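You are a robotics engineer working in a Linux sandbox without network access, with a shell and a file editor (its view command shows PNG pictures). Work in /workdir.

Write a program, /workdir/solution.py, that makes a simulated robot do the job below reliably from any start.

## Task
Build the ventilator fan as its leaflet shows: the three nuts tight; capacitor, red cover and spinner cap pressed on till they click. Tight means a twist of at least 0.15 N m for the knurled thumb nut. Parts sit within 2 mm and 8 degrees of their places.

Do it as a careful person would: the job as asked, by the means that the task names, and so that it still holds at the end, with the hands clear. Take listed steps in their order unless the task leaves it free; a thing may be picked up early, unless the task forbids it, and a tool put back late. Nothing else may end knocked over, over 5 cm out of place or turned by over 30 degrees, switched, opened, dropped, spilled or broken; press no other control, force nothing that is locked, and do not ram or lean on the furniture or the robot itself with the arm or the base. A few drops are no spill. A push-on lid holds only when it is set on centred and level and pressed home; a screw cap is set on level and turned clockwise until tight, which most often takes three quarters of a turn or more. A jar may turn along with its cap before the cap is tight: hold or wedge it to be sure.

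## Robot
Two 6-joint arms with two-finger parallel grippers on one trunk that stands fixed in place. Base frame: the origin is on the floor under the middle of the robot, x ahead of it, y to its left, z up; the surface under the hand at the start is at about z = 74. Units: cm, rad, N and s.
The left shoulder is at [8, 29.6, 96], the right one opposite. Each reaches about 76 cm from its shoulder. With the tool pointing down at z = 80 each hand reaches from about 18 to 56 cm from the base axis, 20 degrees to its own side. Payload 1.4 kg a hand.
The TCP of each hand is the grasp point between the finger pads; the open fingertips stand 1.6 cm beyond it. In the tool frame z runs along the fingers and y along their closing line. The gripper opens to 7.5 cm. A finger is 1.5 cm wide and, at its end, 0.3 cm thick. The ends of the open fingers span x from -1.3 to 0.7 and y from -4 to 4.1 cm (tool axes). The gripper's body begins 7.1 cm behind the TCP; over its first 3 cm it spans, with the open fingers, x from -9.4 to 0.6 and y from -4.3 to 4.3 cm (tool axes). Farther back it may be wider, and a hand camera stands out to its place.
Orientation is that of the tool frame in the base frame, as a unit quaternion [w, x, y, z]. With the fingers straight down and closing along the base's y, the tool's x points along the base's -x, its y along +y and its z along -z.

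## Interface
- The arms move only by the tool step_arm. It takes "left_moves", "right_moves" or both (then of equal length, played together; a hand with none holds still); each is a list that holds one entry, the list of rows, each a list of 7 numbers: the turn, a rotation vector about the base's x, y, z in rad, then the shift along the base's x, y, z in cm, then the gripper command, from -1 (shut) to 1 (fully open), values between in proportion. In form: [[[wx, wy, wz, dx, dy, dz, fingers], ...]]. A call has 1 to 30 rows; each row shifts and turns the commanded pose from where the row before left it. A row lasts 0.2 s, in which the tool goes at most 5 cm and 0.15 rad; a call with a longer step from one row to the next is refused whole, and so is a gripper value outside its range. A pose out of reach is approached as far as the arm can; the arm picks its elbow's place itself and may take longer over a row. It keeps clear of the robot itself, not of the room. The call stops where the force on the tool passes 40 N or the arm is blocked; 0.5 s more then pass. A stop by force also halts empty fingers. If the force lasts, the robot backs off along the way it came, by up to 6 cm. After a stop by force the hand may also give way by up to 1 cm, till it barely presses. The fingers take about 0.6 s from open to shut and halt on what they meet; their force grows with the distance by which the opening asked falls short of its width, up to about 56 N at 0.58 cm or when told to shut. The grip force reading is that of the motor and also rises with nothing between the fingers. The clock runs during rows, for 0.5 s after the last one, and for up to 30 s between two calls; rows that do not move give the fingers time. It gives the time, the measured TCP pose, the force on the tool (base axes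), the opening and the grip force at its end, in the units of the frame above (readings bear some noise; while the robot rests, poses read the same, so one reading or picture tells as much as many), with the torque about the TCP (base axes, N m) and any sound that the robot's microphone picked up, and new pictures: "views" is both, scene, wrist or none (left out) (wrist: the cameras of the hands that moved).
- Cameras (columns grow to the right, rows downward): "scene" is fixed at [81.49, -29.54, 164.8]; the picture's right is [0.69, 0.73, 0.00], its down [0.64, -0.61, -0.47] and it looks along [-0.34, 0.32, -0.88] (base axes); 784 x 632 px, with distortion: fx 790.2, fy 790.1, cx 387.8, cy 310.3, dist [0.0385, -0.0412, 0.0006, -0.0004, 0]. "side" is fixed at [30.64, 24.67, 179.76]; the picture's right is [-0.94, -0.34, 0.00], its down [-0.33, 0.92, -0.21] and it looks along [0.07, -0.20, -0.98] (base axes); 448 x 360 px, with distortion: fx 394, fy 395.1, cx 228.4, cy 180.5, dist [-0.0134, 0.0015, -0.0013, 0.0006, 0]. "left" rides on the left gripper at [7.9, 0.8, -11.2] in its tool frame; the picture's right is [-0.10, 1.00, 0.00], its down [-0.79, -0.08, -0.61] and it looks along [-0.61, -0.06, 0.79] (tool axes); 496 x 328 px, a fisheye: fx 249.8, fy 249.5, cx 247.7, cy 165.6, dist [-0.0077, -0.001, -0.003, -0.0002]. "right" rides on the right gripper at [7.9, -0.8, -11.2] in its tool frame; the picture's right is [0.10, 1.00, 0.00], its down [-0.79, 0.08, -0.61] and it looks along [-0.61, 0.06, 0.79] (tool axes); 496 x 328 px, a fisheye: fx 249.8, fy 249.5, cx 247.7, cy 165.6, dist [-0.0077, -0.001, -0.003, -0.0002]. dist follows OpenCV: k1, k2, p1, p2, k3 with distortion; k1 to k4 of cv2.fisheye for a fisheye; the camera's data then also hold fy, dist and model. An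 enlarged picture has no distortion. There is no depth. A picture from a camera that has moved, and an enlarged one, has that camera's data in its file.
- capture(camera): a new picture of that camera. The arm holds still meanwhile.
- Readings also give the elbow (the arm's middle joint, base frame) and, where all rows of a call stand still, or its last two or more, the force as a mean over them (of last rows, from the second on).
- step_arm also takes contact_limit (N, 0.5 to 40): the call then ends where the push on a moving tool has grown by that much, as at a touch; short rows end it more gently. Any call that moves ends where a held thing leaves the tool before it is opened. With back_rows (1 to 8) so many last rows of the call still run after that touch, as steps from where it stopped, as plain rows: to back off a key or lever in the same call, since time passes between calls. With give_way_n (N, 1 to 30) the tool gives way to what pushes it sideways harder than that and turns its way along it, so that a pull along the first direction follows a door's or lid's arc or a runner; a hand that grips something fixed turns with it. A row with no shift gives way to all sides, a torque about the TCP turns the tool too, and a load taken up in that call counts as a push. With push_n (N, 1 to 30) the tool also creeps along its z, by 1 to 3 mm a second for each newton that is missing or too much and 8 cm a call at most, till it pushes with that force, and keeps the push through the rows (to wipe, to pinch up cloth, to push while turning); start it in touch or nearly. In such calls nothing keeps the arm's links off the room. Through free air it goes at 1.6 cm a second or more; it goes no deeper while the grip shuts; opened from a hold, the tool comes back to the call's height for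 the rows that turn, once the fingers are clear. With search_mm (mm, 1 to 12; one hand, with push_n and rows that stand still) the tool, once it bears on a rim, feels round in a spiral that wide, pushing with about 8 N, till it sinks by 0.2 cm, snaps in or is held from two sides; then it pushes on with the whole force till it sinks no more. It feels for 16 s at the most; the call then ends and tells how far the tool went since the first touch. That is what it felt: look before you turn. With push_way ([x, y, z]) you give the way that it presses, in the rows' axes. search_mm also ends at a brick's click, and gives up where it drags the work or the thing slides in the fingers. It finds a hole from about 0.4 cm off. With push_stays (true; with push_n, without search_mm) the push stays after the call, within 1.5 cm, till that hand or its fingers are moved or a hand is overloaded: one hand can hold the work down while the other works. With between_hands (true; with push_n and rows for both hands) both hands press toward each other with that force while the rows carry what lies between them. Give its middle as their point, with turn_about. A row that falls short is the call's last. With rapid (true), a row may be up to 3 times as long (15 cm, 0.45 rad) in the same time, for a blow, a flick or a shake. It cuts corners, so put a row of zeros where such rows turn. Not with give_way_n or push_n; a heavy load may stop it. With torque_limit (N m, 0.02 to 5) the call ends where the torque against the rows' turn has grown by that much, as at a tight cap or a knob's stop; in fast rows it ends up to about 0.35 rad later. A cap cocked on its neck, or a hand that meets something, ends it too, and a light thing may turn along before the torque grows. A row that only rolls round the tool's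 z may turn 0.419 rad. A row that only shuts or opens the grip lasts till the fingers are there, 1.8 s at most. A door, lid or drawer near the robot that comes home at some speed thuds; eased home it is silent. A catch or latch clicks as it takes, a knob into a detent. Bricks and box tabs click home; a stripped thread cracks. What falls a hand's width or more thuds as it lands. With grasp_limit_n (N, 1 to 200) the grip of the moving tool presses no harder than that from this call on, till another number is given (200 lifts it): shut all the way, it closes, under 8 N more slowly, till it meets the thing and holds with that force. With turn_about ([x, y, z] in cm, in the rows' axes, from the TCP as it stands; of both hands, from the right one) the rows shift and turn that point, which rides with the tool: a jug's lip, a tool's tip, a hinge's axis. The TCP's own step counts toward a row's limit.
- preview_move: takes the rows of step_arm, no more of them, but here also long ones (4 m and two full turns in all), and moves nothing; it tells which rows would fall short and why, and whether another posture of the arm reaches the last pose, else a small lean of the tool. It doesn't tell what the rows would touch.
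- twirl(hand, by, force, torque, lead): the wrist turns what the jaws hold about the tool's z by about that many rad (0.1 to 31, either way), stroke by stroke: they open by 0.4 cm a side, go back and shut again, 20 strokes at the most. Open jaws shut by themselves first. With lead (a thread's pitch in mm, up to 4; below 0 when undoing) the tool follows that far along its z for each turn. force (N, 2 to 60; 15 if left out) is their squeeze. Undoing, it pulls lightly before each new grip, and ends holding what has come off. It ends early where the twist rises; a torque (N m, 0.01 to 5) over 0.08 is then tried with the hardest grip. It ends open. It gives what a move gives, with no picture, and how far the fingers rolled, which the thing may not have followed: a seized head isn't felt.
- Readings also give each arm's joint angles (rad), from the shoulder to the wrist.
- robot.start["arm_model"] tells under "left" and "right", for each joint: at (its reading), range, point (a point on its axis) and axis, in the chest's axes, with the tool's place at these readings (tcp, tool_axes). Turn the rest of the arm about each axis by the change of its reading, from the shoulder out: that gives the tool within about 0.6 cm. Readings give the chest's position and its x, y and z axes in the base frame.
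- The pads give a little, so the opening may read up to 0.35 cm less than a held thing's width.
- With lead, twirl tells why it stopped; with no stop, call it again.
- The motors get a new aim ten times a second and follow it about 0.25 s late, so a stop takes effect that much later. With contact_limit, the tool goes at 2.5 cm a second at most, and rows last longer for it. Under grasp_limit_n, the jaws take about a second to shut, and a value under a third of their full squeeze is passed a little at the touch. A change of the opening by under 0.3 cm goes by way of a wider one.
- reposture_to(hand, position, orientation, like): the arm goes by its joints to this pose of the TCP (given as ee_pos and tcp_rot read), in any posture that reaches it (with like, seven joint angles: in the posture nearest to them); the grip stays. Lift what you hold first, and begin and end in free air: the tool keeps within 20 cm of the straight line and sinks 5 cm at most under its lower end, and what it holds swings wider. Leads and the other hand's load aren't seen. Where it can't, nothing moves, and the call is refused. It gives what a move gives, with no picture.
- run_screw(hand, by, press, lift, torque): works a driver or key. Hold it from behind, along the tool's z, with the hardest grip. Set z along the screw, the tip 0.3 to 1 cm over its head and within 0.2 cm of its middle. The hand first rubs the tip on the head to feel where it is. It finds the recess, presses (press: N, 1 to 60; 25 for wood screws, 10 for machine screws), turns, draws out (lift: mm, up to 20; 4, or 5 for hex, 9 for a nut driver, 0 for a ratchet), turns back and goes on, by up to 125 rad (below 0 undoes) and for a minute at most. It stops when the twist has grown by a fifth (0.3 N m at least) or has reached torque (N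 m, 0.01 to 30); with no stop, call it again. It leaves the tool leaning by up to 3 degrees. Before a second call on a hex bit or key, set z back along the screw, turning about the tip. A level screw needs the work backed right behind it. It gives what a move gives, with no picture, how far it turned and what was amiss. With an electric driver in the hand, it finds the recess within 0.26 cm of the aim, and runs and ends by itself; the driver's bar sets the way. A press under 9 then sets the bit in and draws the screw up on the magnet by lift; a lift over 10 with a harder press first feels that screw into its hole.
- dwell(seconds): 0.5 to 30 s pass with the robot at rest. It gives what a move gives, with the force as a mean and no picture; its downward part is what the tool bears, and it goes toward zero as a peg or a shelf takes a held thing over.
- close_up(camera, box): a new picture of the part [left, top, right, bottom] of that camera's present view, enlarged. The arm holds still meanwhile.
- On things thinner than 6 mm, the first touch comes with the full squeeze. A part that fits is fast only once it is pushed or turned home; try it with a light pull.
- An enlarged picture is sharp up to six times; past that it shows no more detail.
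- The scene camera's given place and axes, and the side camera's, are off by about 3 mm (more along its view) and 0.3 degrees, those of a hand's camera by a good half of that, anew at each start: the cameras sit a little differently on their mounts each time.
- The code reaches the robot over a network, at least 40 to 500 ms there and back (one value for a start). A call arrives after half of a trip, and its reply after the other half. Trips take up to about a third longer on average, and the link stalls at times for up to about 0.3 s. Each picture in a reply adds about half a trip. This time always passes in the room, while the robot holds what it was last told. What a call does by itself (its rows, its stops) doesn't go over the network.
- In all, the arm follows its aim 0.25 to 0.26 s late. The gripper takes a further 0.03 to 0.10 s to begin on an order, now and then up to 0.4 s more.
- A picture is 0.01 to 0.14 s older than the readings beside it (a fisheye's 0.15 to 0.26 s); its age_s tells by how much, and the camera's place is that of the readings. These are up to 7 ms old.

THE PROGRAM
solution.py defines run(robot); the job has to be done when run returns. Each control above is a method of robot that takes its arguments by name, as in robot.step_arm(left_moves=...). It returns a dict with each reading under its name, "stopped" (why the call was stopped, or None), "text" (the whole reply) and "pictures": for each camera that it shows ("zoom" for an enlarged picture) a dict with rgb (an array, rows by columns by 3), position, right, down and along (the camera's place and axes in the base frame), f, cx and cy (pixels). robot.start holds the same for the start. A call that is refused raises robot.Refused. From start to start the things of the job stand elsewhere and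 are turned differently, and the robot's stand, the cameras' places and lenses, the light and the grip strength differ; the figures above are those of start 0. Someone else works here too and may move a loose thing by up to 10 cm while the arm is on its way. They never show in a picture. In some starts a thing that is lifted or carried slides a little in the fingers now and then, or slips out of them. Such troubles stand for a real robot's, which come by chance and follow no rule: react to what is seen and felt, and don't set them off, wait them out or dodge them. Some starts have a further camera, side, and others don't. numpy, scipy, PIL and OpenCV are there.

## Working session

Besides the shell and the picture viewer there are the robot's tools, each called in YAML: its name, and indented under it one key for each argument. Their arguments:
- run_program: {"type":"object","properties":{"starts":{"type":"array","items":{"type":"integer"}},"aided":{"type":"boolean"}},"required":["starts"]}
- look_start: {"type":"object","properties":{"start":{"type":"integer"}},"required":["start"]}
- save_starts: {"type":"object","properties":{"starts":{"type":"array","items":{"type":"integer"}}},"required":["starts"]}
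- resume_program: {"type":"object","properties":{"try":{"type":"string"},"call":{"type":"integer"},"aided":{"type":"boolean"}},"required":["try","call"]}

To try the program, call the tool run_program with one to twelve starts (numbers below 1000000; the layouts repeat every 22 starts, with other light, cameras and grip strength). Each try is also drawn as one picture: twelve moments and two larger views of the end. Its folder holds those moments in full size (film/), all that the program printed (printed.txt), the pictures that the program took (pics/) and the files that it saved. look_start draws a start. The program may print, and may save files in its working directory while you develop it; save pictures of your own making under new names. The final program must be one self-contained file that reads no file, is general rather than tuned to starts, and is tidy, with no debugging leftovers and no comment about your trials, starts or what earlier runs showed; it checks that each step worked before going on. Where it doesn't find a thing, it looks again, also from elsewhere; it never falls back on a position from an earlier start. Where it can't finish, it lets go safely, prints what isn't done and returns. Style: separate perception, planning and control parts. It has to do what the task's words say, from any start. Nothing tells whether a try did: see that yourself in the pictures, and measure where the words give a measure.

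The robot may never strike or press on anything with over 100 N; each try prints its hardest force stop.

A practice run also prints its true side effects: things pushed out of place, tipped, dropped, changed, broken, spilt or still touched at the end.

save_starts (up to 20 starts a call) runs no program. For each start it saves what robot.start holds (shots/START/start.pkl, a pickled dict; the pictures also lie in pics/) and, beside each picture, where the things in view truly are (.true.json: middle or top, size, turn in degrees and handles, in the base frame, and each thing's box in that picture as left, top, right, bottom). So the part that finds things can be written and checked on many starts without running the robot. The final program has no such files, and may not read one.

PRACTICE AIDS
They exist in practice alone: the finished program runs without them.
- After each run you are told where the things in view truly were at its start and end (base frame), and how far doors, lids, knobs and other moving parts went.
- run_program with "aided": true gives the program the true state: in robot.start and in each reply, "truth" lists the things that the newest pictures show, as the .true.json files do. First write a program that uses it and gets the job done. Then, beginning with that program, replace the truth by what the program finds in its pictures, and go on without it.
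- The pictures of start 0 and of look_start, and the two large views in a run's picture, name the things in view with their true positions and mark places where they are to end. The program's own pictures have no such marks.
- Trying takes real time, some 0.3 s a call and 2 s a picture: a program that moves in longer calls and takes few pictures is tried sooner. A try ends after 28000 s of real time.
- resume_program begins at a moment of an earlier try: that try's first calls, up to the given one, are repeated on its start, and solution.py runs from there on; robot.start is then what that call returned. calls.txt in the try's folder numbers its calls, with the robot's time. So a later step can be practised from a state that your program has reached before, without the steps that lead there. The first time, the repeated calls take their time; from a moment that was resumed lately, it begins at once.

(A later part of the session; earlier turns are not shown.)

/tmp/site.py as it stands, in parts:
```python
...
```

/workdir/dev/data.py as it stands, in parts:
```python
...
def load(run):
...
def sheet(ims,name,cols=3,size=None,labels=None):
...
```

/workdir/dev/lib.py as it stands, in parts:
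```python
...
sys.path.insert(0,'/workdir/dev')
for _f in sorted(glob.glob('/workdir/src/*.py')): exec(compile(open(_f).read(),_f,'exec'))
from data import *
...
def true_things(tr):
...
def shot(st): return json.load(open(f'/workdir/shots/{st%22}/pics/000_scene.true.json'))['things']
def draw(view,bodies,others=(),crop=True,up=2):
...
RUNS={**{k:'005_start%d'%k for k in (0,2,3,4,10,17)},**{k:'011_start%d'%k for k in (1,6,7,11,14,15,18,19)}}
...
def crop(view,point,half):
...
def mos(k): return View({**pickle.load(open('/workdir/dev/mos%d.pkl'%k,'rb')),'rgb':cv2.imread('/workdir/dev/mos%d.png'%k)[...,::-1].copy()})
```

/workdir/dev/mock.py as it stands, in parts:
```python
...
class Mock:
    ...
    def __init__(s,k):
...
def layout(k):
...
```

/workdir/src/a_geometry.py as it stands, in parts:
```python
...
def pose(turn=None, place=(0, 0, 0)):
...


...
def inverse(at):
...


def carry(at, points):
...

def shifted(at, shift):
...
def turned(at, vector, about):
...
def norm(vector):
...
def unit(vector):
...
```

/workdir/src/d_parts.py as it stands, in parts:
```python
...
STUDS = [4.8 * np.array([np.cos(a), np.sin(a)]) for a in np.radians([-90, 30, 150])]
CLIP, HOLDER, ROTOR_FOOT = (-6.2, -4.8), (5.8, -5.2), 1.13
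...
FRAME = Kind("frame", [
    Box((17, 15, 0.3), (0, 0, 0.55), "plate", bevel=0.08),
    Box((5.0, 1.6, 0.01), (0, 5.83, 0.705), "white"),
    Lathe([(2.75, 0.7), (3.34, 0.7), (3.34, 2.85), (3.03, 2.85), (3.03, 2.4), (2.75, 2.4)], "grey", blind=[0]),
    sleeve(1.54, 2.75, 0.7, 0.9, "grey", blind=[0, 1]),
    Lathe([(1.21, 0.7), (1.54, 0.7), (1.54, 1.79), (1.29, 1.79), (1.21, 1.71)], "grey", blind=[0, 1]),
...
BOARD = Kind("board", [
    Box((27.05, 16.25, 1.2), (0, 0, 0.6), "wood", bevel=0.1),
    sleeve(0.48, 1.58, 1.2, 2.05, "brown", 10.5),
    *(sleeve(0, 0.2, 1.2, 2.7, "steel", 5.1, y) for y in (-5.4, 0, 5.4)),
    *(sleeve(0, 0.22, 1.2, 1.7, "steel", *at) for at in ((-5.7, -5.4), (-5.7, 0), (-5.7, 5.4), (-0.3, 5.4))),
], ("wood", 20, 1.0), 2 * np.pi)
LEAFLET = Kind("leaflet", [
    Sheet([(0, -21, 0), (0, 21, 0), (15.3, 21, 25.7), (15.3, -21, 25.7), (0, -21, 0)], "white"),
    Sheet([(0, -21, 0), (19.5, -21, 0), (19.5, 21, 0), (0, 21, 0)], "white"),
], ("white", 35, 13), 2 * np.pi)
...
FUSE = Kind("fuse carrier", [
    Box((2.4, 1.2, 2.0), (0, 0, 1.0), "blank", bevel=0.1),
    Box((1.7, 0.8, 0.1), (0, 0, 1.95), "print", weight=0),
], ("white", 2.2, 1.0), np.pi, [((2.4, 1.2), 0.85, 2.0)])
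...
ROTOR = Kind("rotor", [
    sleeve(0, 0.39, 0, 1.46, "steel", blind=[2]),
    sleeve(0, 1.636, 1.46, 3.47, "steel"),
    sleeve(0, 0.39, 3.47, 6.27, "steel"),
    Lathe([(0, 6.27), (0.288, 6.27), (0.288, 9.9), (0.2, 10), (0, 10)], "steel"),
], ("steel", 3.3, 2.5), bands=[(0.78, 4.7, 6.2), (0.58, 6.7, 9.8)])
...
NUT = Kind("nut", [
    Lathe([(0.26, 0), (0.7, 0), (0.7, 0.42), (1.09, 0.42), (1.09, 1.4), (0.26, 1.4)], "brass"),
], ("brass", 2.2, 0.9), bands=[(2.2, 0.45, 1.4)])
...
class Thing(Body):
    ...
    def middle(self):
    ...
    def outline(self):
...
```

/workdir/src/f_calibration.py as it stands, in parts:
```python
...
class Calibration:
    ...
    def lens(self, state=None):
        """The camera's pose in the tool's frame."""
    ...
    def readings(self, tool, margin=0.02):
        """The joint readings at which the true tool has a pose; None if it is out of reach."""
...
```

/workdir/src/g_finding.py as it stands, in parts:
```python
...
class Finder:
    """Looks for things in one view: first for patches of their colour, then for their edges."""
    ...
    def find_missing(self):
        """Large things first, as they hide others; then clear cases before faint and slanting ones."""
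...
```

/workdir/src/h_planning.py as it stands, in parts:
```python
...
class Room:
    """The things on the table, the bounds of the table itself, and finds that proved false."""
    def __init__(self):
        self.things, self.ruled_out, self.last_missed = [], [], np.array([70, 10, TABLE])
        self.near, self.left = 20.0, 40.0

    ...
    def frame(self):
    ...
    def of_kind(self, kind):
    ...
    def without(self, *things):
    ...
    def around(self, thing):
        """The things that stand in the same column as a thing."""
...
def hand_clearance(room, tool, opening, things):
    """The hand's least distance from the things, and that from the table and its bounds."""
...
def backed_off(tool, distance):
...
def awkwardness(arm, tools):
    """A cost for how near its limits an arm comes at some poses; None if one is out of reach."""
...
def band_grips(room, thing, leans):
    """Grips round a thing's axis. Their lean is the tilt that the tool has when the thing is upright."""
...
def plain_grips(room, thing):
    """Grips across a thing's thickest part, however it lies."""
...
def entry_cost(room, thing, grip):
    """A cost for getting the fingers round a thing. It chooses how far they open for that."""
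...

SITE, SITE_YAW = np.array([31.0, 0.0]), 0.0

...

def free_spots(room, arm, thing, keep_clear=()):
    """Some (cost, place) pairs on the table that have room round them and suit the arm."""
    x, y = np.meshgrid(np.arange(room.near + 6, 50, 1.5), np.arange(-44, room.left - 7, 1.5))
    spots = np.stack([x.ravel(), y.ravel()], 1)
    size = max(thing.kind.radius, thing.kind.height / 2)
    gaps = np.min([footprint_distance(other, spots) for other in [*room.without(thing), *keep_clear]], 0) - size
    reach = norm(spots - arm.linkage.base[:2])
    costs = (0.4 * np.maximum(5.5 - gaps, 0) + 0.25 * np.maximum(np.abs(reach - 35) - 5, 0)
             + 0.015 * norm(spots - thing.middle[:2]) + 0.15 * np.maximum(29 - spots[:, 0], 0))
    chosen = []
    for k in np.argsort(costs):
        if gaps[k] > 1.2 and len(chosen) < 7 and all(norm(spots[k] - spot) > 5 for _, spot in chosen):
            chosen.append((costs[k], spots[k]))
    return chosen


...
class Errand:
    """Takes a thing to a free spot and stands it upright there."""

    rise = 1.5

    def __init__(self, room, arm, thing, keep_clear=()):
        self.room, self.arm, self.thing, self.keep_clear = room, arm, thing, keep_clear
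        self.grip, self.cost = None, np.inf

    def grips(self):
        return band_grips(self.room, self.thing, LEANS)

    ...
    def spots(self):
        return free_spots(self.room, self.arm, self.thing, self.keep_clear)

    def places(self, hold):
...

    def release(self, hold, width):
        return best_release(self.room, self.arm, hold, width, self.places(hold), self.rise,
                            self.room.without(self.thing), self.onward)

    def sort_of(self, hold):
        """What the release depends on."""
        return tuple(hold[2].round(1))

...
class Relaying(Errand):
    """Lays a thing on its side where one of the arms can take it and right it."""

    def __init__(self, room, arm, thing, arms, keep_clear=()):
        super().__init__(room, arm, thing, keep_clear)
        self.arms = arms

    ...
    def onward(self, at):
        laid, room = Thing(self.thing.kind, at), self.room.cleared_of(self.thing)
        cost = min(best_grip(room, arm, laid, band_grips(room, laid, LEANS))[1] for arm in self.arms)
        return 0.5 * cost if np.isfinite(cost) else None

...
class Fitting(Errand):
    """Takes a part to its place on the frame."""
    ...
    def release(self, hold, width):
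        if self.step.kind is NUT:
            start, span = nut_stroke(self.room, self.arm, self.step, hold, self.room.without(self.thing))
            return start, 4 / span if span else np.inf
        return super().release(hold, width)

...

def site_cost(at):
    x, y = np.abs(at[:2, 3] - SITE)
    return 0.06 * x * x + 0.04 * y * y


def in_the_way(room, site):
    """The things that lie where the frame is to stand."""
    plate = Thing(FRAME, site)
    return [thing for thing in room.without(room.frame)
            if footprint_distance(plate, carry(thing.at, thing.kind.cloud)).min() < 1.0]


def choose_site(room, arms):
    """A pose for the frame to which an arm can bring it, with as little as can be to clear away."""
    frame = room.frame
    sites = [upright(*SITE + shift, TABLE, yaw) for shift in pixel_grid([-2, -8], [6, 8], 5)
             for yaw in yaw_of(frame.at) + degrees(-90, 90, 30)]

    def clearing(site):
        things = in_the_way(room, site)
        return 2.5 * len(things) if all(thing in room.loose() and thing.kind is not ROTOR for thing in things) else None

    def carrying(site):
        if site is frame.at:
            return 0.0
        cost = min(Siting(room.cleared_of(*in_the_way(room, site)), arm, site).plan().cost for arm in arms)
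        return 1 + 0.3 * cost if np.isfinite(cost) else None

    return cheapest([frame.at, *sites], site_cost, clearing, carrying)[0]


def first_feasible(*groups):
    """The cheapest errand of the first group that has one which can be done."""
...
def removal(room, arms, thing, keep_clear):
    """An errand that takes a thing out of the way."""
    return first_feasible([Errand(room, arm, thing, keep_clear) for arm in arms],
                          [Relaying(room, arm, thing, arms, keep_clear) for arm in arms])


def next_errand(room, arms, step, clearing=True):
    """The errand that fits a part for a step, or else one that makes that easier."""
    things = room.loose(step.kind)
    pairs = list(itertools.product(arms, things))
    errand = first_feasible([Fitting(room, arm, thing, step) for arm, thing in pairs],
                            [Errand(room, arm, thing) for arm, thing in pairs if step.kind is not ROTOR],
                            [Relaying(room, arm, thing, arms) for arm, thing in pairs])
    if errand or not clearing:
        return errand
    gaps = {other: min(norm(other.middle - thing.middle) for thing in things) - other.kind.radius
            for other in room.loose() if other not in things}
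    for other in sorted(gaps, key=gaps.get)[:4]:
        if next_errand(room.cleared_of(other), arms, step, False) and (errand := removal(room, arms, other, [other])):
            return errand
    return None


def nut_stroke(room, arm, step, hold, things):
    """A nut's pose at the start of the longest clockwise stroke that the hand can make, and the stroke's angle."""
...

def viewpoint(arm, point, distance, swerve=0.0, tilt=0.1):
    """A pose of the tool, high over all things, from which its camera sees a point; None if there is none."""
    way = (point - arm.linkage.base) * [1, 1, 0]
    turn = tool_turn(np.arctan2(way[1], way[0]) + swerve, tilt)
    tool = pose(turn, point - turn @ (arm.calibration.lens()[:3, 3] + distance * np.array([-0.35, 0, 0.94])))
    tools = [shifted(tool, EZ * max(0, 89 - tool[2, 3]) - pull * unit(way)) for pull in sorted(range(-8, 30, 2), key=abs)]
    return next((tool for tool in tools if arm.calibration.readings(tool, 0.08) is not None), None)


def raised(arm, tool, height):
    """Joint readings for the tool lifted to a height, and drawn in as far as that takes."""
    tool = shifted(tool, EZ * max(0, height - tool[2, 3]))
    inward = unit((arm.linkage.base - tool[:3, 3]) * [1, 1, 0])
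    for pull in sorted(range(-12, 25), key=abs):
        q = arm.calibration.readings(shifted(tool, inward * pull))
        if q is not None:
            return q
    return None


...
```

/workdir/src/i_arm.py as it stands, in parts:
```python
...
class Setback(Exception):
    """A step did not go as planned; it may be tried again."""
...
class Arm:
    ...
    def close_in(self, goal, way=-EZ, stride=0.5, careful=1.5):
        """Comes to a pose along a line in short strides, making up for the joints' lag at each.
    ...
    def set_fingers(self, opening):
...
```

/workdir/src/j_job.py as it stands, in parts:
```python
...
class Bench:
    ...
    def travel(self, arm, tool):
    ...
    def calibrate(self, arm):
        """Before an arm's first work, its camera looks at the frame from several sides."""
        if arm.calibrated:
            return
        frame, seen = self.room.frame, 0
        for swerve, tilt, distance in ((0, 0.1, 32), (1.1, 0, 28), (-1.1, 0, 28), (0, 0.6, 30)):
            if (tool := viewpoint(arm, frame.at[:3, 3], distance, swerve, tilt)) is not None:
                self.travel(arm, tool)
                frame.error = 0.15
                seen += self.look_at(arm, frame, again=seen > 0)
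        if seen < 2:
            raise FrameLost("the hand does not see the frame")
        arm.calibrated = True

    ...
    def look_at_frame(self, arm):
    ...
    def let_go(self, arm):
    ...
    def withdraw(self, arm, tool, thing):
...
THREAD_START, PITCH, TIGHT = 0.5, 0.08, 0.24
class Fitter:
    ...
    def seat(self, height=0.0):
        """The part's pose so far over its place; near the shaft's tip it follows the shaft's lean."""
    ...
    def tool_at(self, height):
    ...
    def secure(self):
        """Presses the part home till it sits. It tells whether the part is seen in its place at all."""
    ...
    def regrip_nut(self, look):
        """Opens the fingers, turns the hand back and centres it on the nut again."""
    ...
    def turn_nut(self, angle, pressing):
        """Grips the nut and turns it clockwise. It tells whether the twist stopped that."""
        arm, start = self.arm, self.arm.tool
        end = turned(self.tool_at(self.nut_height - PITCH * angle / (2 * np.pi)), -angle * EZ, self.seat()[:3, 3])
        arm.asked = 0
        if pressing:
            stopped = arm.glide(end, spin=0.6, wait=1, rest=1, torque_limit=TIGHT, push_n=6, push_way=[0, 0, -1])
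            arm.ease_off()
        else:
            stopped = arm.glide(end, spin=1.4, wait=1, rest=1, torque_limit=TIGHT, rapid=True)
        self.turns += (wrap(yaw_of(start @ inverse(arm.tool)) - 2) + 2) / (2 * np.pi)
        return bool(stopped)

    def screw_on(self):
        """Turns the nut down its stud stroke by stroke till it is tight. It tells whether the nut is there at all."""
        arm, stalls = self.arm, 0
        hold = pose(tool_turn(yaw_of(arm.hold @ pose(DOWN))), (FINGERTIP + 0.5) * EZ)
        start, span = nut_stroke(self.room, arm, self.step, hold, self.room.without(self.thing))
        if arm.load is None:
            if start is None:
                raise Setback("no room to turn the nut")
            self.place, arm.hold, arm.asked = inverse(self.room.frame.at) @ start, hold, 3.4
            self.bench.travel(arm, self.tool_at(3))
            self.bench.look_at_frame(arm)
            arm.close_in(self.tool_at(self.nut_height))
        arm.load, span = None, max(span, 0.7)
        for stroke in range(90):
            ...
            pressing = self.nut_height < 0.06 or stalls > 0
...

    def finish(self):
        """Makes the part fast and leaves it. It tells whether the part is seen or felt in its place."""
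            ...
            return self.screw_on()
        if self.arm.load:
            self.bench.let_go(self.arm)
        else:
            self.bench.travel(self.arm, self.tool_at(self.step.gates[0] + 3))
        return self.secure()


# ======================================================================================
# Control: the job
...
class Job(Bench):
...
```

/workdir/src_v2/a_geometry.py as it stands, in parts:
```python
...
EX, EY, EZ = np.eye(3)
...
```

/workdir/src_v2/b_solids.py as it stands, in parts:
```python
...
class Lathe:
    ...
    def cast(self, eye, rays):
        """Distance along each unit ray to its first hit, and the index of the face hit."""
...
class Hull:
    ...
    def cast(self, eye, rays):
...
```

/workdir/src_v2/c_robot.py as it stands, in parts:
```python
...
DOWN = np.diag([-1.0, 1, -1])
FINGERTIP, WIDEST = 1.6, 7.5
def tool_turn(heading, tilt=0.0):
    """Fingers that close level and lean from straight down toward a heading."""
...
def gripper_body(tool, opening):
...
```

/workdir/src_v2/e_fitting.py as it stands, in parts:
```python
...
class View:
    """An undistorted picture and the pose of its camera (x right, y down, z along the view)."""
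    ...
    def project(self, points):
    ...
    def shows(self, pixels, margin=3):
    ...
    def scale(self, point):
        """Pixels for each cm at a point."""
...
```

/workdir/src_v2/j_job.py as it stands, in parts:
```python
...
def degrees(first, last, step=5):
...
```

View /workdir/v/near.jpg

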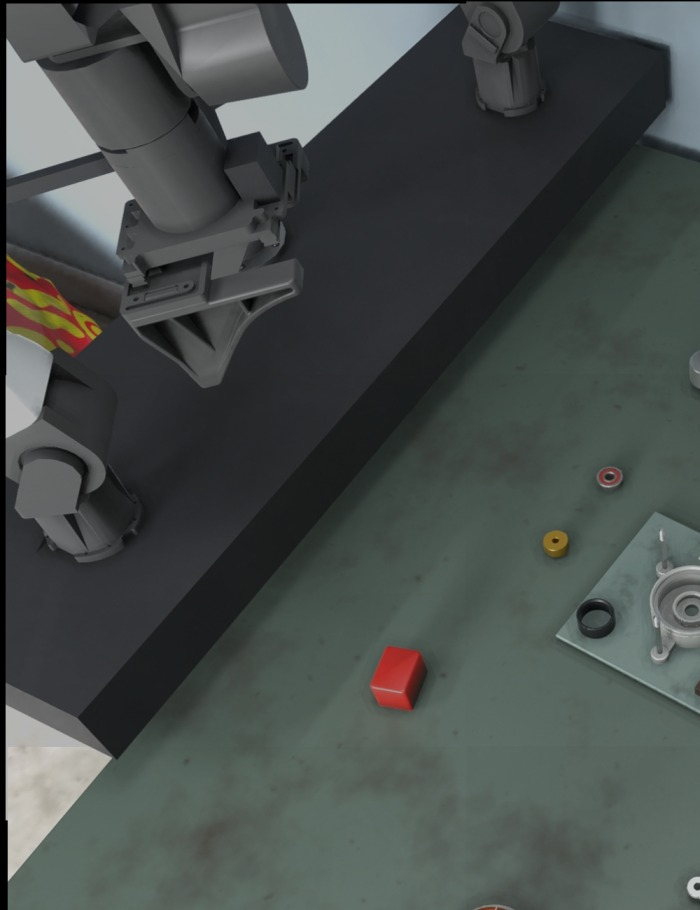

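```bash
cd /workdir; export OPENBLAS_NUM_THREADS=1; cat > dev/ed.py <<'E'
def sub(path, old, new, count=1):
    path='/workdir/src/'+path if '/' not in path else path
    s=open(path).read(); assert old in s,(path,old); open(path,'w').write(s.replace(old,new,count))
def between(path, a, b, new):
    path='/workdir/src/'+path if '/' not in path else path
    s=open(path).read(); i=s.index(a); j=s.index(b,i) if b else len(s); open(path,'w').write(s[:i]+new+s[j:])
G,H,I,J,D,F,E_='g_finding.py','h_planning.py','i_arm.py','j_job.py','d_parts.py','f_calibration.py','e_fitting.py'
E
python - <<'E'
exec(open('dev/ed.py').read())
sub(H,'self.near, self.left = 20.0, 40.0','self.near, self.left = 18.5, 40.0')
sub(H,'SITE, SITE_YAW = np.array([31.0, 0.0]), 0.0','SITE = np.array([33.0, 0.0])')
between(H,'    def release(self, hold, width):\n        if self.step.kind is NUT','    def sort_of','')
between(H,'def viewpoint','def raised','''def viewpoint(room, arm, point, distance, swerve=0.0, tilt=0.1):
    """A pose of the tool, high over all things, from which its camera sees a point; None if there is none."""
    way = (point - arm.linkage.base) * [1, 1, 0]
    turn = tool_turn(np.arctan2(way[1], way[0]) + swerve, tilt)
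    best = pose(turn, point - turn @ (arm.calibration.lens()[:3, 3] + distance * np.array([-0.35, 0, 0.94])))
    for pull, height in itertools.product(sorted(range(-8, 30, 2), key=abs), (87, 92)):
        tool = shifted(best, EZ * max(0, height - best[2, 3]) - pull * unit(way))
        if arm.calibration.readings(tool, 0.08) is not None and min(hand_clearance(room, tool, WIDEST, room.things)) > 1.9:
            return tool
    return None


''')
sub(J,'viewpoint(arm, frame','viewpoint(self.room, arm, frame')
sub(J,'viewpoint(arm, point','viewpoint(self.room, arm, point')
between(H,'def site_cost','def in_the_way','''def site_cost(at):
    """The frame stands best in the middle, with no stud between the shaft and the robot."""
    x, y = np.abs(at[:2, 3] - SITE)
    stud, holder = carry(at, [[*stud, 0] for stud in STUDS])[:, 0].min(), carry(at, [*HOLDER, 0])[0]
    return 0.06 * x * x + 0.04 * y * y + 0.8 * max(0, 30.5 - stud) + 0.6 * max(0, 27.5 - holder)


''')
sub(H,'degrees(-90, 90, 30)','degrees(-80, 80, 20)')
between(J,'    def screw_on','    def finish','''    def reach_nut(self):
        """Brings the hand that can make the longer strokes to the nut. It gives the angle of a stroke."""
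        hold, things = pose(DOWN, (FINGERTIP + 0.5) * EZ), self.room.without(self.thing)
        strokes = {arm: nut_stroke(self.room, arm, self.step, hold, things) for arm in self.bench.arms}
        arm = self.arm = max(strokes, key=lambda arm: strokes[arm][1] + 0.4 * (arm is self.arm))
        start, angle = strokes[arm]
        if start is None:
            raise Setback("no room to turn the nut")
        self.place, arm.hold, arm.asked = inverse(self.room.frame.at) @ start, hold, 3.4
        self.bench.travel(arm, self.tool_at(3))
        self.bench.look_at_frame(arm)
        arm.close_in(self.tool_at(self.nut_height))
        return angle

    def screw_on(self):
        """Turns the nut down its stud stroke by stroke till it is tight. It tells whether the nut is there at all."""
        angle, stalls = self.reach_nut(), 0
        for stroke in range(90):
            self.thing.at, turns = self.seat(self.nut_height), self.turns
            pressing = self.nut_height < 0.06 or stalls > 0
            if stroke:
                self.regrip_nut(stroke % 3 == 1 or pressing)
            stalls = stalls + 1 if self.turn_nut(min(angle, 2.0) if pressing else angle, pressing) else 0
            there = abs(self.arm.opening - 2.1) < 0.25
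            if not there or stalls >= 2 and self.turns - turns < 0.13 or self.turns > 11:
                break
        tool = self.arm.tool
        self.arm.set_fingers(3.4)
        self.bench.withdraw(self.arm, tool, self.thing)
        if there and stalls < 2:
            raise Setback("the nut does not get tight")
        return there

''')
between(J,'        if self.step.kind is NUT:\n            return self.screw_on()','# =====','''        if self.arm.load:
            self.bench.let_go(self.arm)
        elif self.step.kind is not NUT:
            self.bench.travel(self.arm, self.tool_at(self.step.gates[0] + 3))
        return self.screw_on() if self.step.kind is NUT else self.secure()


''')
sub(J,'''        end = turned(self.tool_at(self.nut_height - PITCH * angle / (2 * np.pi)), -angle * EZ, self.seat()[:3, 3])
''','''        sinking = PITCH * angle / (2 * np.pi) + 0.4 * (self.turns < 1)
        end = turned(self.tool_at(self.nut_height - sinking), -angle * EZ, self.seat()[:3, 3])
''')
E
sed -i 's/^for yaw in range(-180,180,30).*/for yaw in range(-180,180,60): table(33,0,yaw+30);table(33,0,yaw)/; s/^for p in.*//' /tmp/site.py; python /tmp/site.py | cut -c1-42,82-
(timeout 500 python dev/mock.py 0 1 2 3 4 6 7 > /tmp/o1 & timeout 500 python dev/mock.py 10 11 14 15 17 18 19 > /tmp/o2; wait); cat /tmp/o1 /tmp/o2 | uniq | cut -c1-420
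```

```text
33 0 -150 cap0.0/0.2 car1.3/1.8 cov0.1/0.67/0.7 shi0.5/0.5 nut59/160 nut160/59 nut170/170
33 0 -180 cap0.0/0.2 car1.4/1.4 cov0.3/0.27/0.7 shi0.5/0.5 nut90/170 nut100/40 nut170/160
33 0 -90 cap0.0/0.0 car1.4/1.5 cov0.3/0.3 /0.7 shi0.5/0.5 nut59/59 nut170/130 nut130/170
33 0 -120 cap0.0/0.0 car1.8/1.3 cov0.7/0.27/0.7 shi0.5/0.5 nut40/100 nut170/90 nut160/170
33 0 -30 cap0.0/0.0 car1.5/1.4 cov0.4/0.2 /0.7 shi0.5/0.5 nut160/59 nut170/170 nut59/160
33 0 -60 cap0.0/0.0 car1.3/1.3 cov0.2/0.2 /0.7 shi0.5/0.5 nut100/40 nut170/160 nut90/170
33 0 30 cap0.0/0.0 car1.4/1.3 cov0.2/0.2 b0.7 shi0.5/0.5 nut170/130 nut130/170 nut59/59
33 0 0 cap0.0/0.0 car1.5/1.4 cov0.3/0.3 be.7 shi0.5/0.5 nut170/90 nut160/170 nut40/100
33 0 90 cap0.2/0.0 car1.4/1.5 cov0.3/0.3 b0.7 shi0.5/0.5 nut170/170 nut59/160 nut160/59
33 0 60 cap0.1/0.0 car1.3/1.4 cov0.2/0.3 b0.7 shi0.5/0.5 nut170/160 nut90/170 nut100/40
33 0 150 cap0.0/0.0 car1.3/1.3 cov0.2/0.1 /0.7 shi0.5/0.5 nut130/170 nut59/59 nut170/130
33 0 120 cap0.2/0.0 car1.4/1.4 cov0.2/0.3 /0.7 shi0.5/0.5 nut160/170 nut40/100 nut170/90
0 t1236 calls 518 pics 177 cpu 22  SITE:fraL[37.  0.] capL carR covR tubL tubL tubL beaL staR rotL34 spaL beaL(3.5) shiR nutL [48] nutL [48] UP:nutL40 nutL [55] colL UP:proR50 proR UP:capL29(4.6) capL 
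1 t1274 calls 531 pics 181 cpu 24  UP:capR UP:nutL SITE:fraR[33.  0.] capR carL(3.6) UP:covR44 covR tubL tubL UP:tubL20 tubL UP:beaL44 beaL staR rotL spaR shiR nutL [48] nutL [49] nutR [49] colL UP:proR45 proR capL(3.6) ['HIT bearing -0.5', 'HIT bearing -0.4']
Setback: the tube does not come to lie well.
2 t1230 calls 679 pics 239 cpu 49 UNDONE ['tube'] SITE:fraR9[39. -8.] carL(5.8) covR tubL tubL UP:tubL19 UP:tubL UP:tubL UP:tubL UP:tubL UP:tubL UP:tubL UP:tubL UP:tubL UP:tubL UP:tubL UP:tubL UP:tubL UP:tubL UP:tubL UP:tubL UP:tubL UP:tubL UP:tubL UP:tubL UP:tubL UP:tubL UP:tubL UP:tubL UP:tubL UP:tubL UP:tubL UP:tubL UP:tubL UP:tubL UP:tubL UP:tubL UP:tubL UP:tubL UP:tubL UP:tubL UP:tubL UP:tubL UP:tubL UP:tubL UP:
Setback: no way to take the rotor.
3 t488 calls 221 pics 92 cpu 23 UNDONE ['rotor'] UP:nutR SITE:fraR[33.  0.] RELAY:capL(3.6) UP:capL55 capL carL covR tubL UP:tubR19 tubR UP:tubL34(4.1) tubL beaL(4.0) staR ['HIT tube -0.3', 'HIT tube -0.9', 'HIT tube -1.5', 'HIT tube -1.9']
4 t1242 calls 523 pics 177 cpu 22  SITE:fraL[35. -4.] UP:capL19 capL carL covR tubR tubR tubR beaL(4.3) staR rotL44 spaR beaL UP:shiR20 shiR nutR [48] nutL [56] nutL [51] colL UP:proR39 proR capL 
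6 t1303 calls 551 pics 185 cpu 22  SITE:fraR[35. -4.] capL carL covR tubL tubR UP:tubL34 tubL beaL(3.8) staR rotL29 spaL UP:beaL40 beaL shiR nutL [57] nutL [59] UP:nutL20 nutL [52] colL UP:proR25 proR capL(4.7) 
7 t1296 calls 551 pics 189 cpu 23  UP:beaR SITE:fraR[33.  0.] capL UP:carL30 carL covR tubL tubL tubL beaL staR rotL spaL beaR UP:shiR20 shiR nutL [48] nutL [48] UP:nutL34 nutL [53] colL UP:proR40 proR UP:capR20 capR 
Setback: the collar does not come to lie well.
10 t2187 calls 1088 pics 361 cpu 48 UNDONE ['collar'] SITE:fraR10[35.  0.] capL RELAY:carL UP:carL54 carL covR tubL UP:tubL20 tubL UP:tubL24 tubL beaL staR rotL UP:spaL spaL UP:beaL44 beaL shiR nutL [48] nutL [48] nutL [55] RELAY:colL55(5.0) UP:colL34 UP:colL34 UP:colL34 UP:colL34 UP:colL34 UP:colL34 UP:colL34 UP:colL34 UP:colL34 UP:colL34 UP:colL34 UP:colL34 UP:colL34 UP:colL34 UP:colL34 UP:colL34 UP:colL34 UP:colL3
11 t1312 calls 550 pics 190 cpu 28  UP:beaR SITE:fraR[33. -4.] capL RELAY:carL40(5.8) UP:carR54(5.6) carR covR tubL tubL UP:tubL29 tubL beaR(3.5) staR rotL spaR beaL shiR nutL [48] nutL [48] UP:nutL39 nutL [49] colL UP:proR40 proR capL 
Setback: no way to take the nut.
14 t915 calls 385 pics 133 cpu 46 UNDONE ['nut'] capL UP:carL44 carL covR tubL tubL UP:tubL45 tubL UP:beaL19 beaL staR rotL spaR shiR nutL [49] UP:nutL40 nutL [51] 
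15 t1347 calls 578 pics 194 cpu 27  UP:nutR SITE:fraR[35. -4.] UP:capL45 capL RELAY:carL UP:carR54 carR covR tubL tubL UP:tubL25 tubL beaL(3.7) staR rotL spaL beaL UP:shiR30 shiR nutR [67] nutL [48] UP:nutL39 nutL [53] colL UP:proR45 proR 
17 t1112 calls 484 pics 174 cpu 23  UP:tubR SITE:fraR[33.  0.] capL UP:carL34(4.5) carL covR tubR tubL tubL beaL(4.9) staR rotL19 spaL(3.7) UP:beaL55 beaL shiR nutL [48] nutL [48] UP:colL35 colL UP:proR40 proR UP:capL39 capL 
18 t1281 calls 543 pics 186 cpu 22  SITE:fraR10[33. -4.] UP:capR25 capR carL UP:covR39 covR UP:tubR34 tubR UP:tubR54 tubR beaL staR rotL spaR beaR shiR nutL [48] nutL [48] UP:nutL19 nutL [49] UP:colL30 colL UP:proR45 proR capL 
Setback: no way to take the fuse carrier.
19 t191 calls 79 pics 40 cpu 8 UNDONE ['fuse carrier'] UP:tubL UP:capR SITE:fraR[33. -4.] UP:capR34 capR 
```

```bash
cd /workdir; export OPENBLAS_NUM_THREADS=1; python - <<'E'
exec(open('dev/ed.py').read())
sub(H,'''def free_spots(room, arm, thing, keep_clear=()):
    """Some (cost, place) pairs on the table that have room round them and suit the arm."""''','''def free_spots(room, arm, thing, takers, keep_clear):
    """Some (cost, place) pairs on the table that have room round them and suit an arm and one of the takers."""''')
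between(H,'    reach = norm(spots - arm.linkage.base[:2])','    chosen = []','''    reach = np.min([norm(spots - taker.linkage.base[:2]) for taker in takers], 0)
    gaps[reach > 46] = 0
    costs = (0.4 * np.maximum(5.5 - gaps, 0) + 0.25 * np.maximum(np.abs(reach - 35) - 5, 0)
             + 0.1 * np.maximum(norm(spots - arm.linkage.base[:2]) - 42, 0)
             + 0.015 * norm(spots - thing.middle[:2]) + 0.15 * np.maximum(29 - spots[:, 0], 0))
''')
sub(H,'''    """Takes a thing to a free spot and stands it upright there."""''','''    """Takes a thing to a free spot and stands it upright there, for one of the takers to go on with."""''')
sub(H,'''    def __init__(self, room, arm, thing, keep_clear=()):
        self.room, self.arm, self.thing, self.keep_clear = room, arm, thing, keep_clear
''','''    def __init__(self, room, arm, thing, takers=(), keep_clear=()):
        self.room, self.arm, self.thing = room, arm, thing
        self.takers, self.keep_clear = takers or [arm], keep_clear
''')
sub(H,'self.arm, self.thing, self.keep_clear)\n','self.arm, self.thing, self.takers, self.keep_clear)\n')
between(H,'    def __init__(self, room, arm, thing, arms, keep_clear=()):','    def grips','')
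sub(H,'for arm in self.arms)','for arm in self.takers)')
sub(H,'[Errand(room, arm, thing, keep_clear) for arm in arms]','[Errand(room, arm, thing, arms, keep_clear) for arm in arms]')
between(H,'    errand = first_feasible([Fitting','    if errand or not clearing','''    hold = pose(DOWN, EZ * (step.kind.bands[0][2] + FINGERTIP - 0.4))
    takers = [arm for arm in arms if Fitting(room, arm, things[0], step).release(hold, 2.0)[0] is not None] or arms
    errand = first_feasible([Fitting(room, arm, thing, step) for arm, thing in pairs],
                            [Errand(room, arm, thing, takers) for arm, thing in pairs if step.kind is not ROTOR],
                            [Relaying(room, arm, thing, takers) for arm, thing in pairs])
''')
E
cat > /tmp/why.py <<'E'
exec(open('/workdir/dev/mock.py').read().split("if __name__")[0])
import collections
def setup(k):
    R=Mock(k);job=Job(R);job.room.things=layout(k);job.room.left=job.room.of_kind(BOARD)[0].middle[1]+25.5;return job
def why(job,thing,grips):
    for arm in job.arms:
        c=collections.Counter();best=[]
        for g in grips:
            if awkwardness(arm,[g.tool]) is None: c['reach']+=1
            elif awkwardness(arm,[shifted(g.tool,1.5*EZ),backed_off(g.tool,4)]) is None: c['reach2']+=1
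            elif hand_clearance(job.room,g.tool,g.width+.4,[thing])[0]<0: c['self']+=1
            elif entry_cost(job.room,thing,g) is None:
                bad=[o.kind.name for o in job.room.without(thing) if min(hand_clearance(job.room,backed_off(g.tool,d),g.width+.6,[o])[0] for d in(0,1.5,3))<.05] or ['bounds'];c[','.join(bad)]+=1
            else: c['ok']+=1
        print('   ',arm.side,dict(c))
if __name__=='__main__':
  for k,kind in ((3,ROTOR),(14,NUT),(19,FUSE)):
    job=setup(k);print(k,'board',job.room.of_kind(BOARD)[0].middle,'leaf',job.room.of_kind(LEAFLET)[0].at[:3,3])
    for t in job.room.of_kind(kind):
        if t.middle[0]>55: print(' ',t.middle,'axes z',t.at[:3,2],'x',t.at[:3,0]);why(job,t,list(band_grips(job.room,t,LEANS)));why(job,t,list(plain_grips(job.room,t)))
  job=setup(2);print([(t.kind.name[:3],t.middle[:2].round(0)) for t in job.room.things if t.middle[0]<46])
E
python /tmp/why.py
```

```text
3 board [50.49 16.39 75.3 ] leaf [72.47 -7.65 74.  ]
  [60.81 31.74 75.64] axes z [-0.07  1.    0.  ] x [-1.   -0.07 -0.  ]
    left {'reach': 13}
    right {'reach': 13}
    left {'reach': 38}
    right {'reach': 38}
14 board [52.21 15.21 75.28] leaf [ 69.83 -15.23  74.  ]
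  [62.36 24.49 74.7 ] axes z [-0.  0.  1.] x [1. 0. 0.]
    left {'reach': 565, 'board': 104, 'board,tube': 6, 'reach2': 2, 'board,nut': 3, 'bounds': 4}
    right {'reach': 684}
    left {'reach': 565, 'board': 107, 'board,tube': 6, 'reach2': 2, 'board,nut': 4}
    right {'reach': 684}
  [63.08 18.41 75.9 ] axes z [-0.  0.  1.] x [1. 0. 0.]
    left {'reach': 591, 'board': 34, 'ok': 51, 'tube': 3, 'board,tube': 3, 'reach2': 1, 'board,bearing': 1}
    right {'reach': 684}
    left {'reach': 590, 'board': 53, 'board,tube': 6, 'reach2': 2, 'ok': 32, 'board,bearing': 1}
    right {'reach': 684}
19 board [52.45 15.45 75.3 ] leaf [72.97 -8.28 74.  ]
  [69.2   9.12 74.54] axes z [-0.99 -0.14 -0.  ] x [ 0.14 -0.99  0.  ]
    left {'reach': 5, 'board,bearing,tube': 1}
    right {'reach': 6}
    left {'reach': 73, 'tube': 2, 'board,bearing,tube': 1}
    right {'reach': 76}
[('sta', array([ 38., -32.])), ('red', array([ 39., -24.])), ('bea', array([31.,  6.])), ('bea', array([31., -1.])), ('tub', array([37.,  3.])), ('nut', array([42., 16.])), ('nut', array([43., 30.])), ('fus', array([37., 25.]))]
```

```bash
cd /workdir; export OPENBLAS_NUM_THREADS=1; cat > /tmp/v.py <<'E'
exec(open('/workdir/dev/lib.py').read())
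ims=[]
for k,p in ((3,(58,32,75)),(14,(67,17,75)),(19,(66,11,75)),(2,(67,17,75)),(1,(48,26,75)),(17,(43,24,75))):
    ims.append(crop(mos(k),np.array(p,float),13).rgb)
sheet(ims,'hard',3,420,['3','14','19','2','1','17'])
E
python /tmp/v.py
```

```text
(no output)
```

View /workdir/v/hard.jpg

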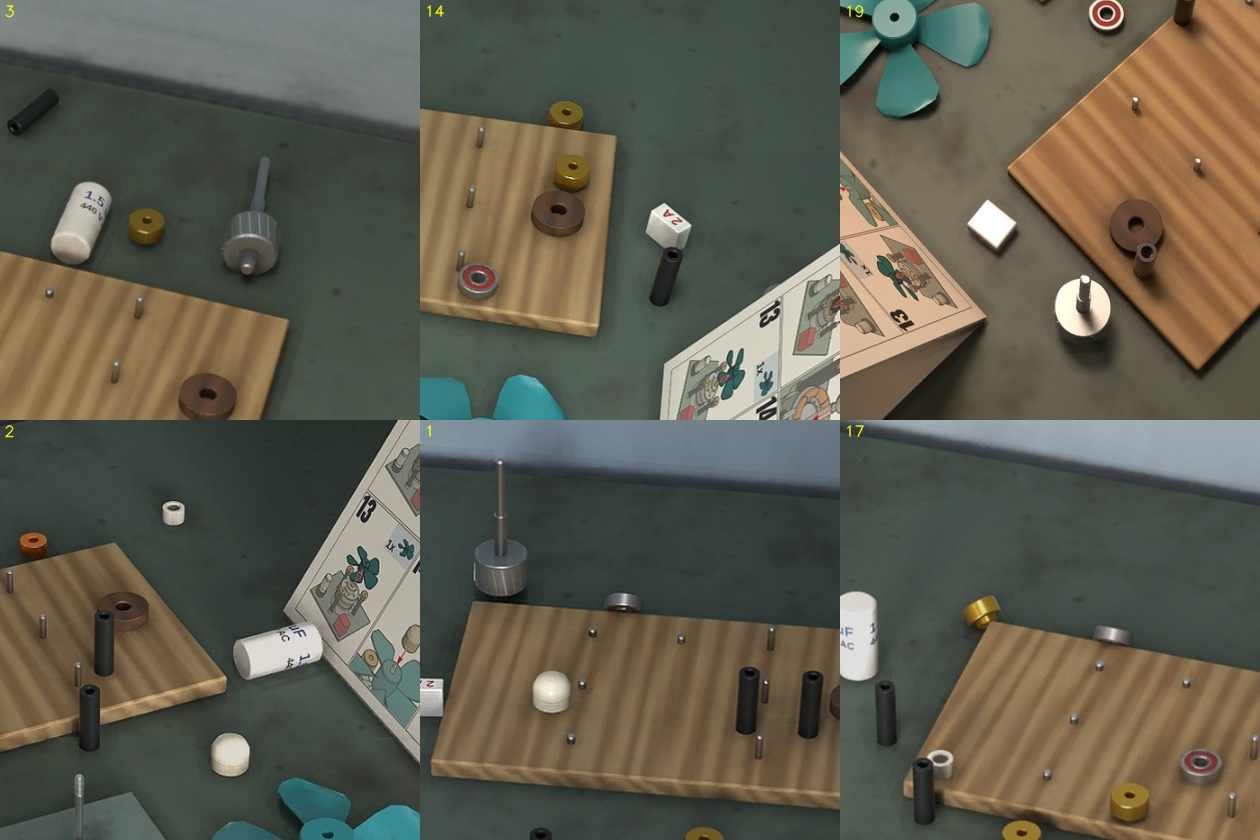

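```bash
cd /workdir; export OPENBLAS_NUM_THREADS=1; cat > dev/thand.py <<'E'
exec(open('/workdir/dev/mock.py').read().split("if __name__")[0])
for k in map(int,sys.argv[1:]):
    L=[e for e in load(RUNS[k]) if e['tag']=='hand' and e['box']==[84,0,412,328]];T=layout(k);tr=true_things(shot(k))
    off=(tr[0].middle-[t for t in T if t.kind is FRAME][0].middle)*[1,1,0]
    for t in T: t.at=shifted(t.at,off)
    res=collections.Counter() if 0 else {};bad=[];n=0;ok=0;t0=time.time();runs=0
    for e in L[:6]:
        v=View(e['pic'],e['cam']);hide=[gripper_body(e['tool'],7.5)]
        vis=[t for t in T if t.kind not in(FRAME,BOARD,LEAFLET) and v.shows(v.project(t.middle),30) and hide[0].cast(v.eye,unit(t.middle-v.eye)[None])[0][0]>99]
        out=[t for t in T if t.kind not in(FRAME,BOARD,LEAFLET) and not v.shows(v.project(t.middle),-30)]
        for gone in (vis[::2]+out,vis[1::2]):
            room=Room();room.things=[t for t in T if t not in gone];before=list(room.things);Finder(v,room,hide).find_missing();new=room.without(*before);runs+=1
            for t in gone:
                if t in vis:
                    n+=1
                    if any(f.kind is t.kind and norm(f.middle-t.middle)<2.2 and abs(f.tilt-t.tilt)<.3 for f in new): ok+=1
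                    else: bad.append('MISS %s d%.0f'%(t.kind.name.split()[-1],norm(t.middle-v.eye)))
            for f in new:
                if not any(f.kind is t.kind and norm(f.middle-t.middle)<2.2 and abs(f.tilt-t.tilt)<.3 for t in gone): bad.append('NEW %s%s T%d%s'%(f.kind.name.split()[-1],f.middle.round(0).astype(int),np.degrees(f.tilt),'?'*int(f.doubtful)))
    print(k,'%d/%d'%(ok,n),'%.1fs'%((time.time()-t0)/runs),'; '.join(bad))
E
(timeout 550 python dev/thand.py 1 6 7 11 > /tmp/o1 2>&1 & timeout 550 python dev/thand.py 14 15 18 19 > /tmp/o2 2>&1; wait); cat /tmp/o1 /tmp/o2 | cut -c1-700
```

```text
1 35/51 6.7s MISS collar d49; MISS nut d53; MISS rotor d29; NEW spacer[40 27 76] T89?; MISS tube d38; NEW tube[55 15 77] T0; MISS capacitor d30; MISS tube d34; NEW tube[61 16 76] T90?; NEW carrier[ 36 -10  75] T90?; MISS stator d54; MISS spacer d34; MISS tube d31; MISS bearing d44; NEW spacer[44 16 76] T90?; NEW tube[ 45 -32  75] T89?; MISS nut d41; MISS stator d54; MISS spacer d37; MISS tube d35; NEW tube[ 45 -32  75] T90?; MISS stator d26; MISS bearing d61
6 33/43 7.1s MISS bearing d47; MISS rotor d50; MISS collar d49; MISS bearing d48; MISS rotor d38; NEW spacer[43 23 76] T90?; NEW capacitor[44 23 78] T0; NEW carrier[ 38 -36  75] T90?; MISS shield d54; MISS bearing d41; NEW shield[ 37 -33  79] T90?; MISS bearing d49; NEW tube[ 57 -38  75] T90?; NEW tube[ 54 -19  76] T0; NEW spacer[ 76 -35  75] T90?; MISS collar d54; NEW collar[51  2 75] T89?; NEW spacer[ 54 -33  74] T0; NEW cap[ 73 -35  75] T90?; NEW carrier[ 46 -37  75] T30?; MISS bearing d52
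7 29/45 6.2s MISS nut d56; MISS tube d32; MISS collar d45; MISS capacitor d42; MISS bearing d40; NEW bearing[48 11 76] T89?; NEW capacitor[51 11 76] T90?; MISS nut d45; MISS capacitor d34; NEW cap[52  6 75] T0; NEW spacer[64 23 76] T90?; NEW bearing[49  8 76] T89?; MISS tube d37; MISS cap d48; MISS nut d35; NEW spacer[ 60 -17  74] T0; MISS stator d64; MISS nut d43; MISS tube d33; NEW tube[ 46 -44  75] T90?; NEW nut[67 19 75] T89?; NEW tube[ 57 -36  75] T90?; MISS cap d49; MISS nut d73; NEW spacer[ 59 -17  75] T90?; NEW tube[ 43 -18  75] T89?; MISS stator d30; NEW spacer[73 13 75] T89?
11 35/47 7.1s MISS tube d48; NEW bearing[81 29 75] T30?; MISS collar d43; MISS tube d53; MISS bearing d41; MISS propeller d54; MISS carrier d48; NEW carrier[68 11 75] T120?; MISS nut d42; MISS shield d60; MISS collar d29; MISS shield d61; NEW tube[ 57 -34  75] T89?; NEW bearing[ 54 -36  74] T0?; MISS stator d43; NEW tube[53  6 76] T0; NEW spacer[59  3 75] T90?; MISS carrier d60; NEW cap[67  9 75] T0; NEW spacer[73 13 75] T89?
14 25/43 6.9s MISS propeller d58; MISS tube d42; MISS capacitor d34; MISS nut d32; MISS nut d51; MISS rotor d30; MISS cap d52; MISS collar d40; MISS carrier d58; NEW cap[69 17 75] T89?; MISS propeller d50; MISS nut d39; NEW nut[63 25 75] T31?; MISS bearing d41; MISS cap d35; NEW cap[49 -5 75] T90?; MISS shield d55; MISS stator d53; NEW tube[ 55 -23  75] T89?; NEW rotor[ 27 -20  76] T89?; MISS cover d62; MISS bearing d61; NEW tube[38  1 75] T90?; MISS carrier d73; NEW carrier[70 16 75] T179?; NEW capacitor[69 17 75] T90?
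15 30/47 6.6s MISS spacer d33; MISS tube d42; MISS nut d56; MISS bearing d44; NEW cap[35 23 75] T0; NEW spacer[55 27 75] T90?; NEW tube[43  5 75] T89?; MISS tube d36; MISS tube d49; MISS bearing d49; MISS rotor d35; NEW cap[35 23 75] T0; NEW bearing[37  6 75] T89?; NEW tube[43  4 75] T89?; MISS tube d38; NEW tube[61 24 77] T0?; NEW spacer[ 73 -17  75] T0?; MISS nut d45; MISS carrier d34; NEW cap[54 25 75] T89?; NEW carrier[36 23 75] T118?; MISS tube d27; NEW tube[45 20 77] T0; MISS cover d64; NEW tube[ 55 -35  75] T89?; MISS rotor d25; NEW cap[37  8 75] T0; NEW rotor[ 25 -23  76] T90?; MISS capacitor d70; NEW cap[68 13 75] T0; NEW carrier[66 11 76] T0; NEW spacer[74 20 75] T89?; NEW tube[43 
18 23/41 7.5s MISS collar d52; MISS rotor d37; MISS nut d48; MISS tube d67; MISS carrier d34; MISS propeller d55; MISS collar d42; MISS tube d43; NEW spacer[50 27 75] T90?; NEW tube[40 27 75] T89?; NEW bearing[56  6 75] T48?; MISS nut d38; MISS nut d36; NEW tube[40 27 75] T89?; MISS spacer d43; MISS capacitor d48; MISS tube d48; NEW spacer[ 66 -24  75] T0; NEW cap[34  7 75] T0?; MISS shield d54; NEW tube[56  6 75] T89?; MISS propeller d52; MISS cover d64; NEW tube[ 57 -35  75] T89?; MISS spacer d46; NEW tube[ 57 -35  75] T89?; NEW spacer[ 54 -30  75] T0; NEW tube[ 33 -34  75] T89?; NEW tube[57  5 75] T89?; MISS tube d43; NEW cap[72 11 75] T90?
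19 29/49 6.1s MISS rotor d55; MISS bearing d50; MISS spacer d39; NEW bearing[76 15 75] T90?; NEW spacer[40  9 76] T90?; MISS nut d44; MISS tube d45; MISS propeller d54; MISS bearing d42; MISS carrier d49; NEW cap[69  9 75] T89?; NEW propeller[64 -3 75] T178?; MISS tube d37; MISS stator d48; MISS tube d26; MISS cap d30; MISS capacitor d52; NEW tube[ 47 -27  75] T89?; NEW cap[ 71 -24  75] T90?; MISS shield d62; NEW rotor[ 25 -24  76] T90?; MISS stator d50; MISS tube d29; NEW tube[ 46 -26  75] T90?; NEW spacer[72 18 75] T90?; NEW bearing[54 10 76] T89?; MISS bearing d55; MISS capacitor d53; MISS stator d28; MISS carrier d60; NEW cap[69  9 75] T0; NEW tube[ 49 -25  75] T89?
```

```bash
cd /workdir; export OPENBLAS_NUM_THREADS=1; cat > dev/thand.py <<'E'
exec(open('/workdir/dev/mock.py').read().split("if __name__")[0])
ims=[];labs=[];merits={}
_bp=Finder.best_pose
def bp(s,kind,pixel,tilts):
    t,m=_bp(s,kind,pixel,tilts)
    if t is not None: t.merit=m
    return t,m
Finder.best_pose=bp
for k in map(int,sys.argv[2:]):
    L=[e for e in load(RUNS[k]) if e['tag']=='hand' and e['box']==[84,0,412,328]];T=layout(k);tr=true_things(shot(k))
    off=(tr[0].middle-[t for t in T if t.kind is FRAME][0].middle)*[1,1,0]
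    for t in T: t.at=shifted(t.at,off)
    bad=[];n=0;ok=0;t0=time.time()
    for e in L:
        v=View(e['pic'],e['cam']);hide=[gripper_body(e['tool'],7.5)]
        vis=[t for t in T if t.kind not in(FRAME,BOARD,LEAFLET) and norm(t.middle-v.eye)<38 and v.shows(v.project(t.outline()),20).all() and (hide[0].cast(v.eye,unit(t.outline()-v.eye))[0]>99).all()]
        for t in vis:
            room=Room();room.things=[o for o in T if o is not t];before=list(room.things);c=v.around(v.project(t.middle),7*v.scale(t.middle))
            Finder(c,room,hide).find_missing();new=room.without(*before);n+=1
            if new and norm(new[0].middle-t.middle)<1.6 and abs(new[0].tilt-t.tilt)<.3: ok+=1;merits.setdefault(t.kind.name,[]).append(new[0].merit)
            else:
                bad.append(t.kind.name.split()[-1]);ims.append(draw(c,new,crop=False,up=2));labs.append('%d %s %s'%(k,bad[-1],'%.2f T%d'%(new[0].merit,np.degrees(new[0].tilt)) if new else ''))
    print(k,'%d/%d'%(ok,n),'%.1fs'%((time.time()-t0)/max(n,1)),' '.join(bad))
print({k:np.percentile(m,[0,50]).round(2).tolist() for k,m in merits.items()})
if ims: sheet(ims[:24],'hand'+sys.argv[1],6,215,labs)
E
(timeout 550 python dev/thand.py a 1 6 7 11 > /tmp/o1 2>&1 & timeout 550 python dev/thand.py b 14 15 18 19 > /tmp/o2 2>&1; wait); cat /tmp/o1 /tmp/o2 | cut -c1-500
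```

```text
1 21/30 0.4s rotor tube tube cap capacitor spacer tube cap capacitor
6 18/21 0.1s capacitor capacitor cap
7 22/27 0.3s capacitor tube tube nut capacitor
11 21/25 0.2s spacer rotor bearing collar
{'fuse carrier': [0.31, 0.38], 'collar': [0.33, 0.38], 'tube': [0.25, 0.33], 'nut': [0.25, 0.35], 'stator': [0.25, 0.27], 'nylon spacer': [0.33, 0.44], 'capacitor': [0.19, 0.3], 'bearing': [0.21, 0.34], 'end shield': [0.4, 0.41], 'red cover': [0.52, 0.63], 'rotor': [0.23, 0.27], 'spinner cap': [0.41, 0.44]}
14 16/22 0.3s capacitor nut rotor tube cap bearing
15 19/23 0.5s tube rotor rotor rotor
18 18/21 0.9s nut nut carrier
19 31/34 0.2s tube cap cap
{'tube': [0.19, 0.33], 'collar': [0.21, 0.38], 'rotor': [0.22, 0.28], 'capacitor': [0.28, 0.44], 'stator': [0.18, 0.27], 'red cover': [0.53, 0.56], 'nylon spacer': [0.27, 0.43], 'spinner cap': [0.34, 0.57], 'nut': [0.19, 0.38], 'fuse carrier': [0.33, 0.33], 'bearing': [0.19, 0.29], 'end shield': [0.43, 0.43]}
```

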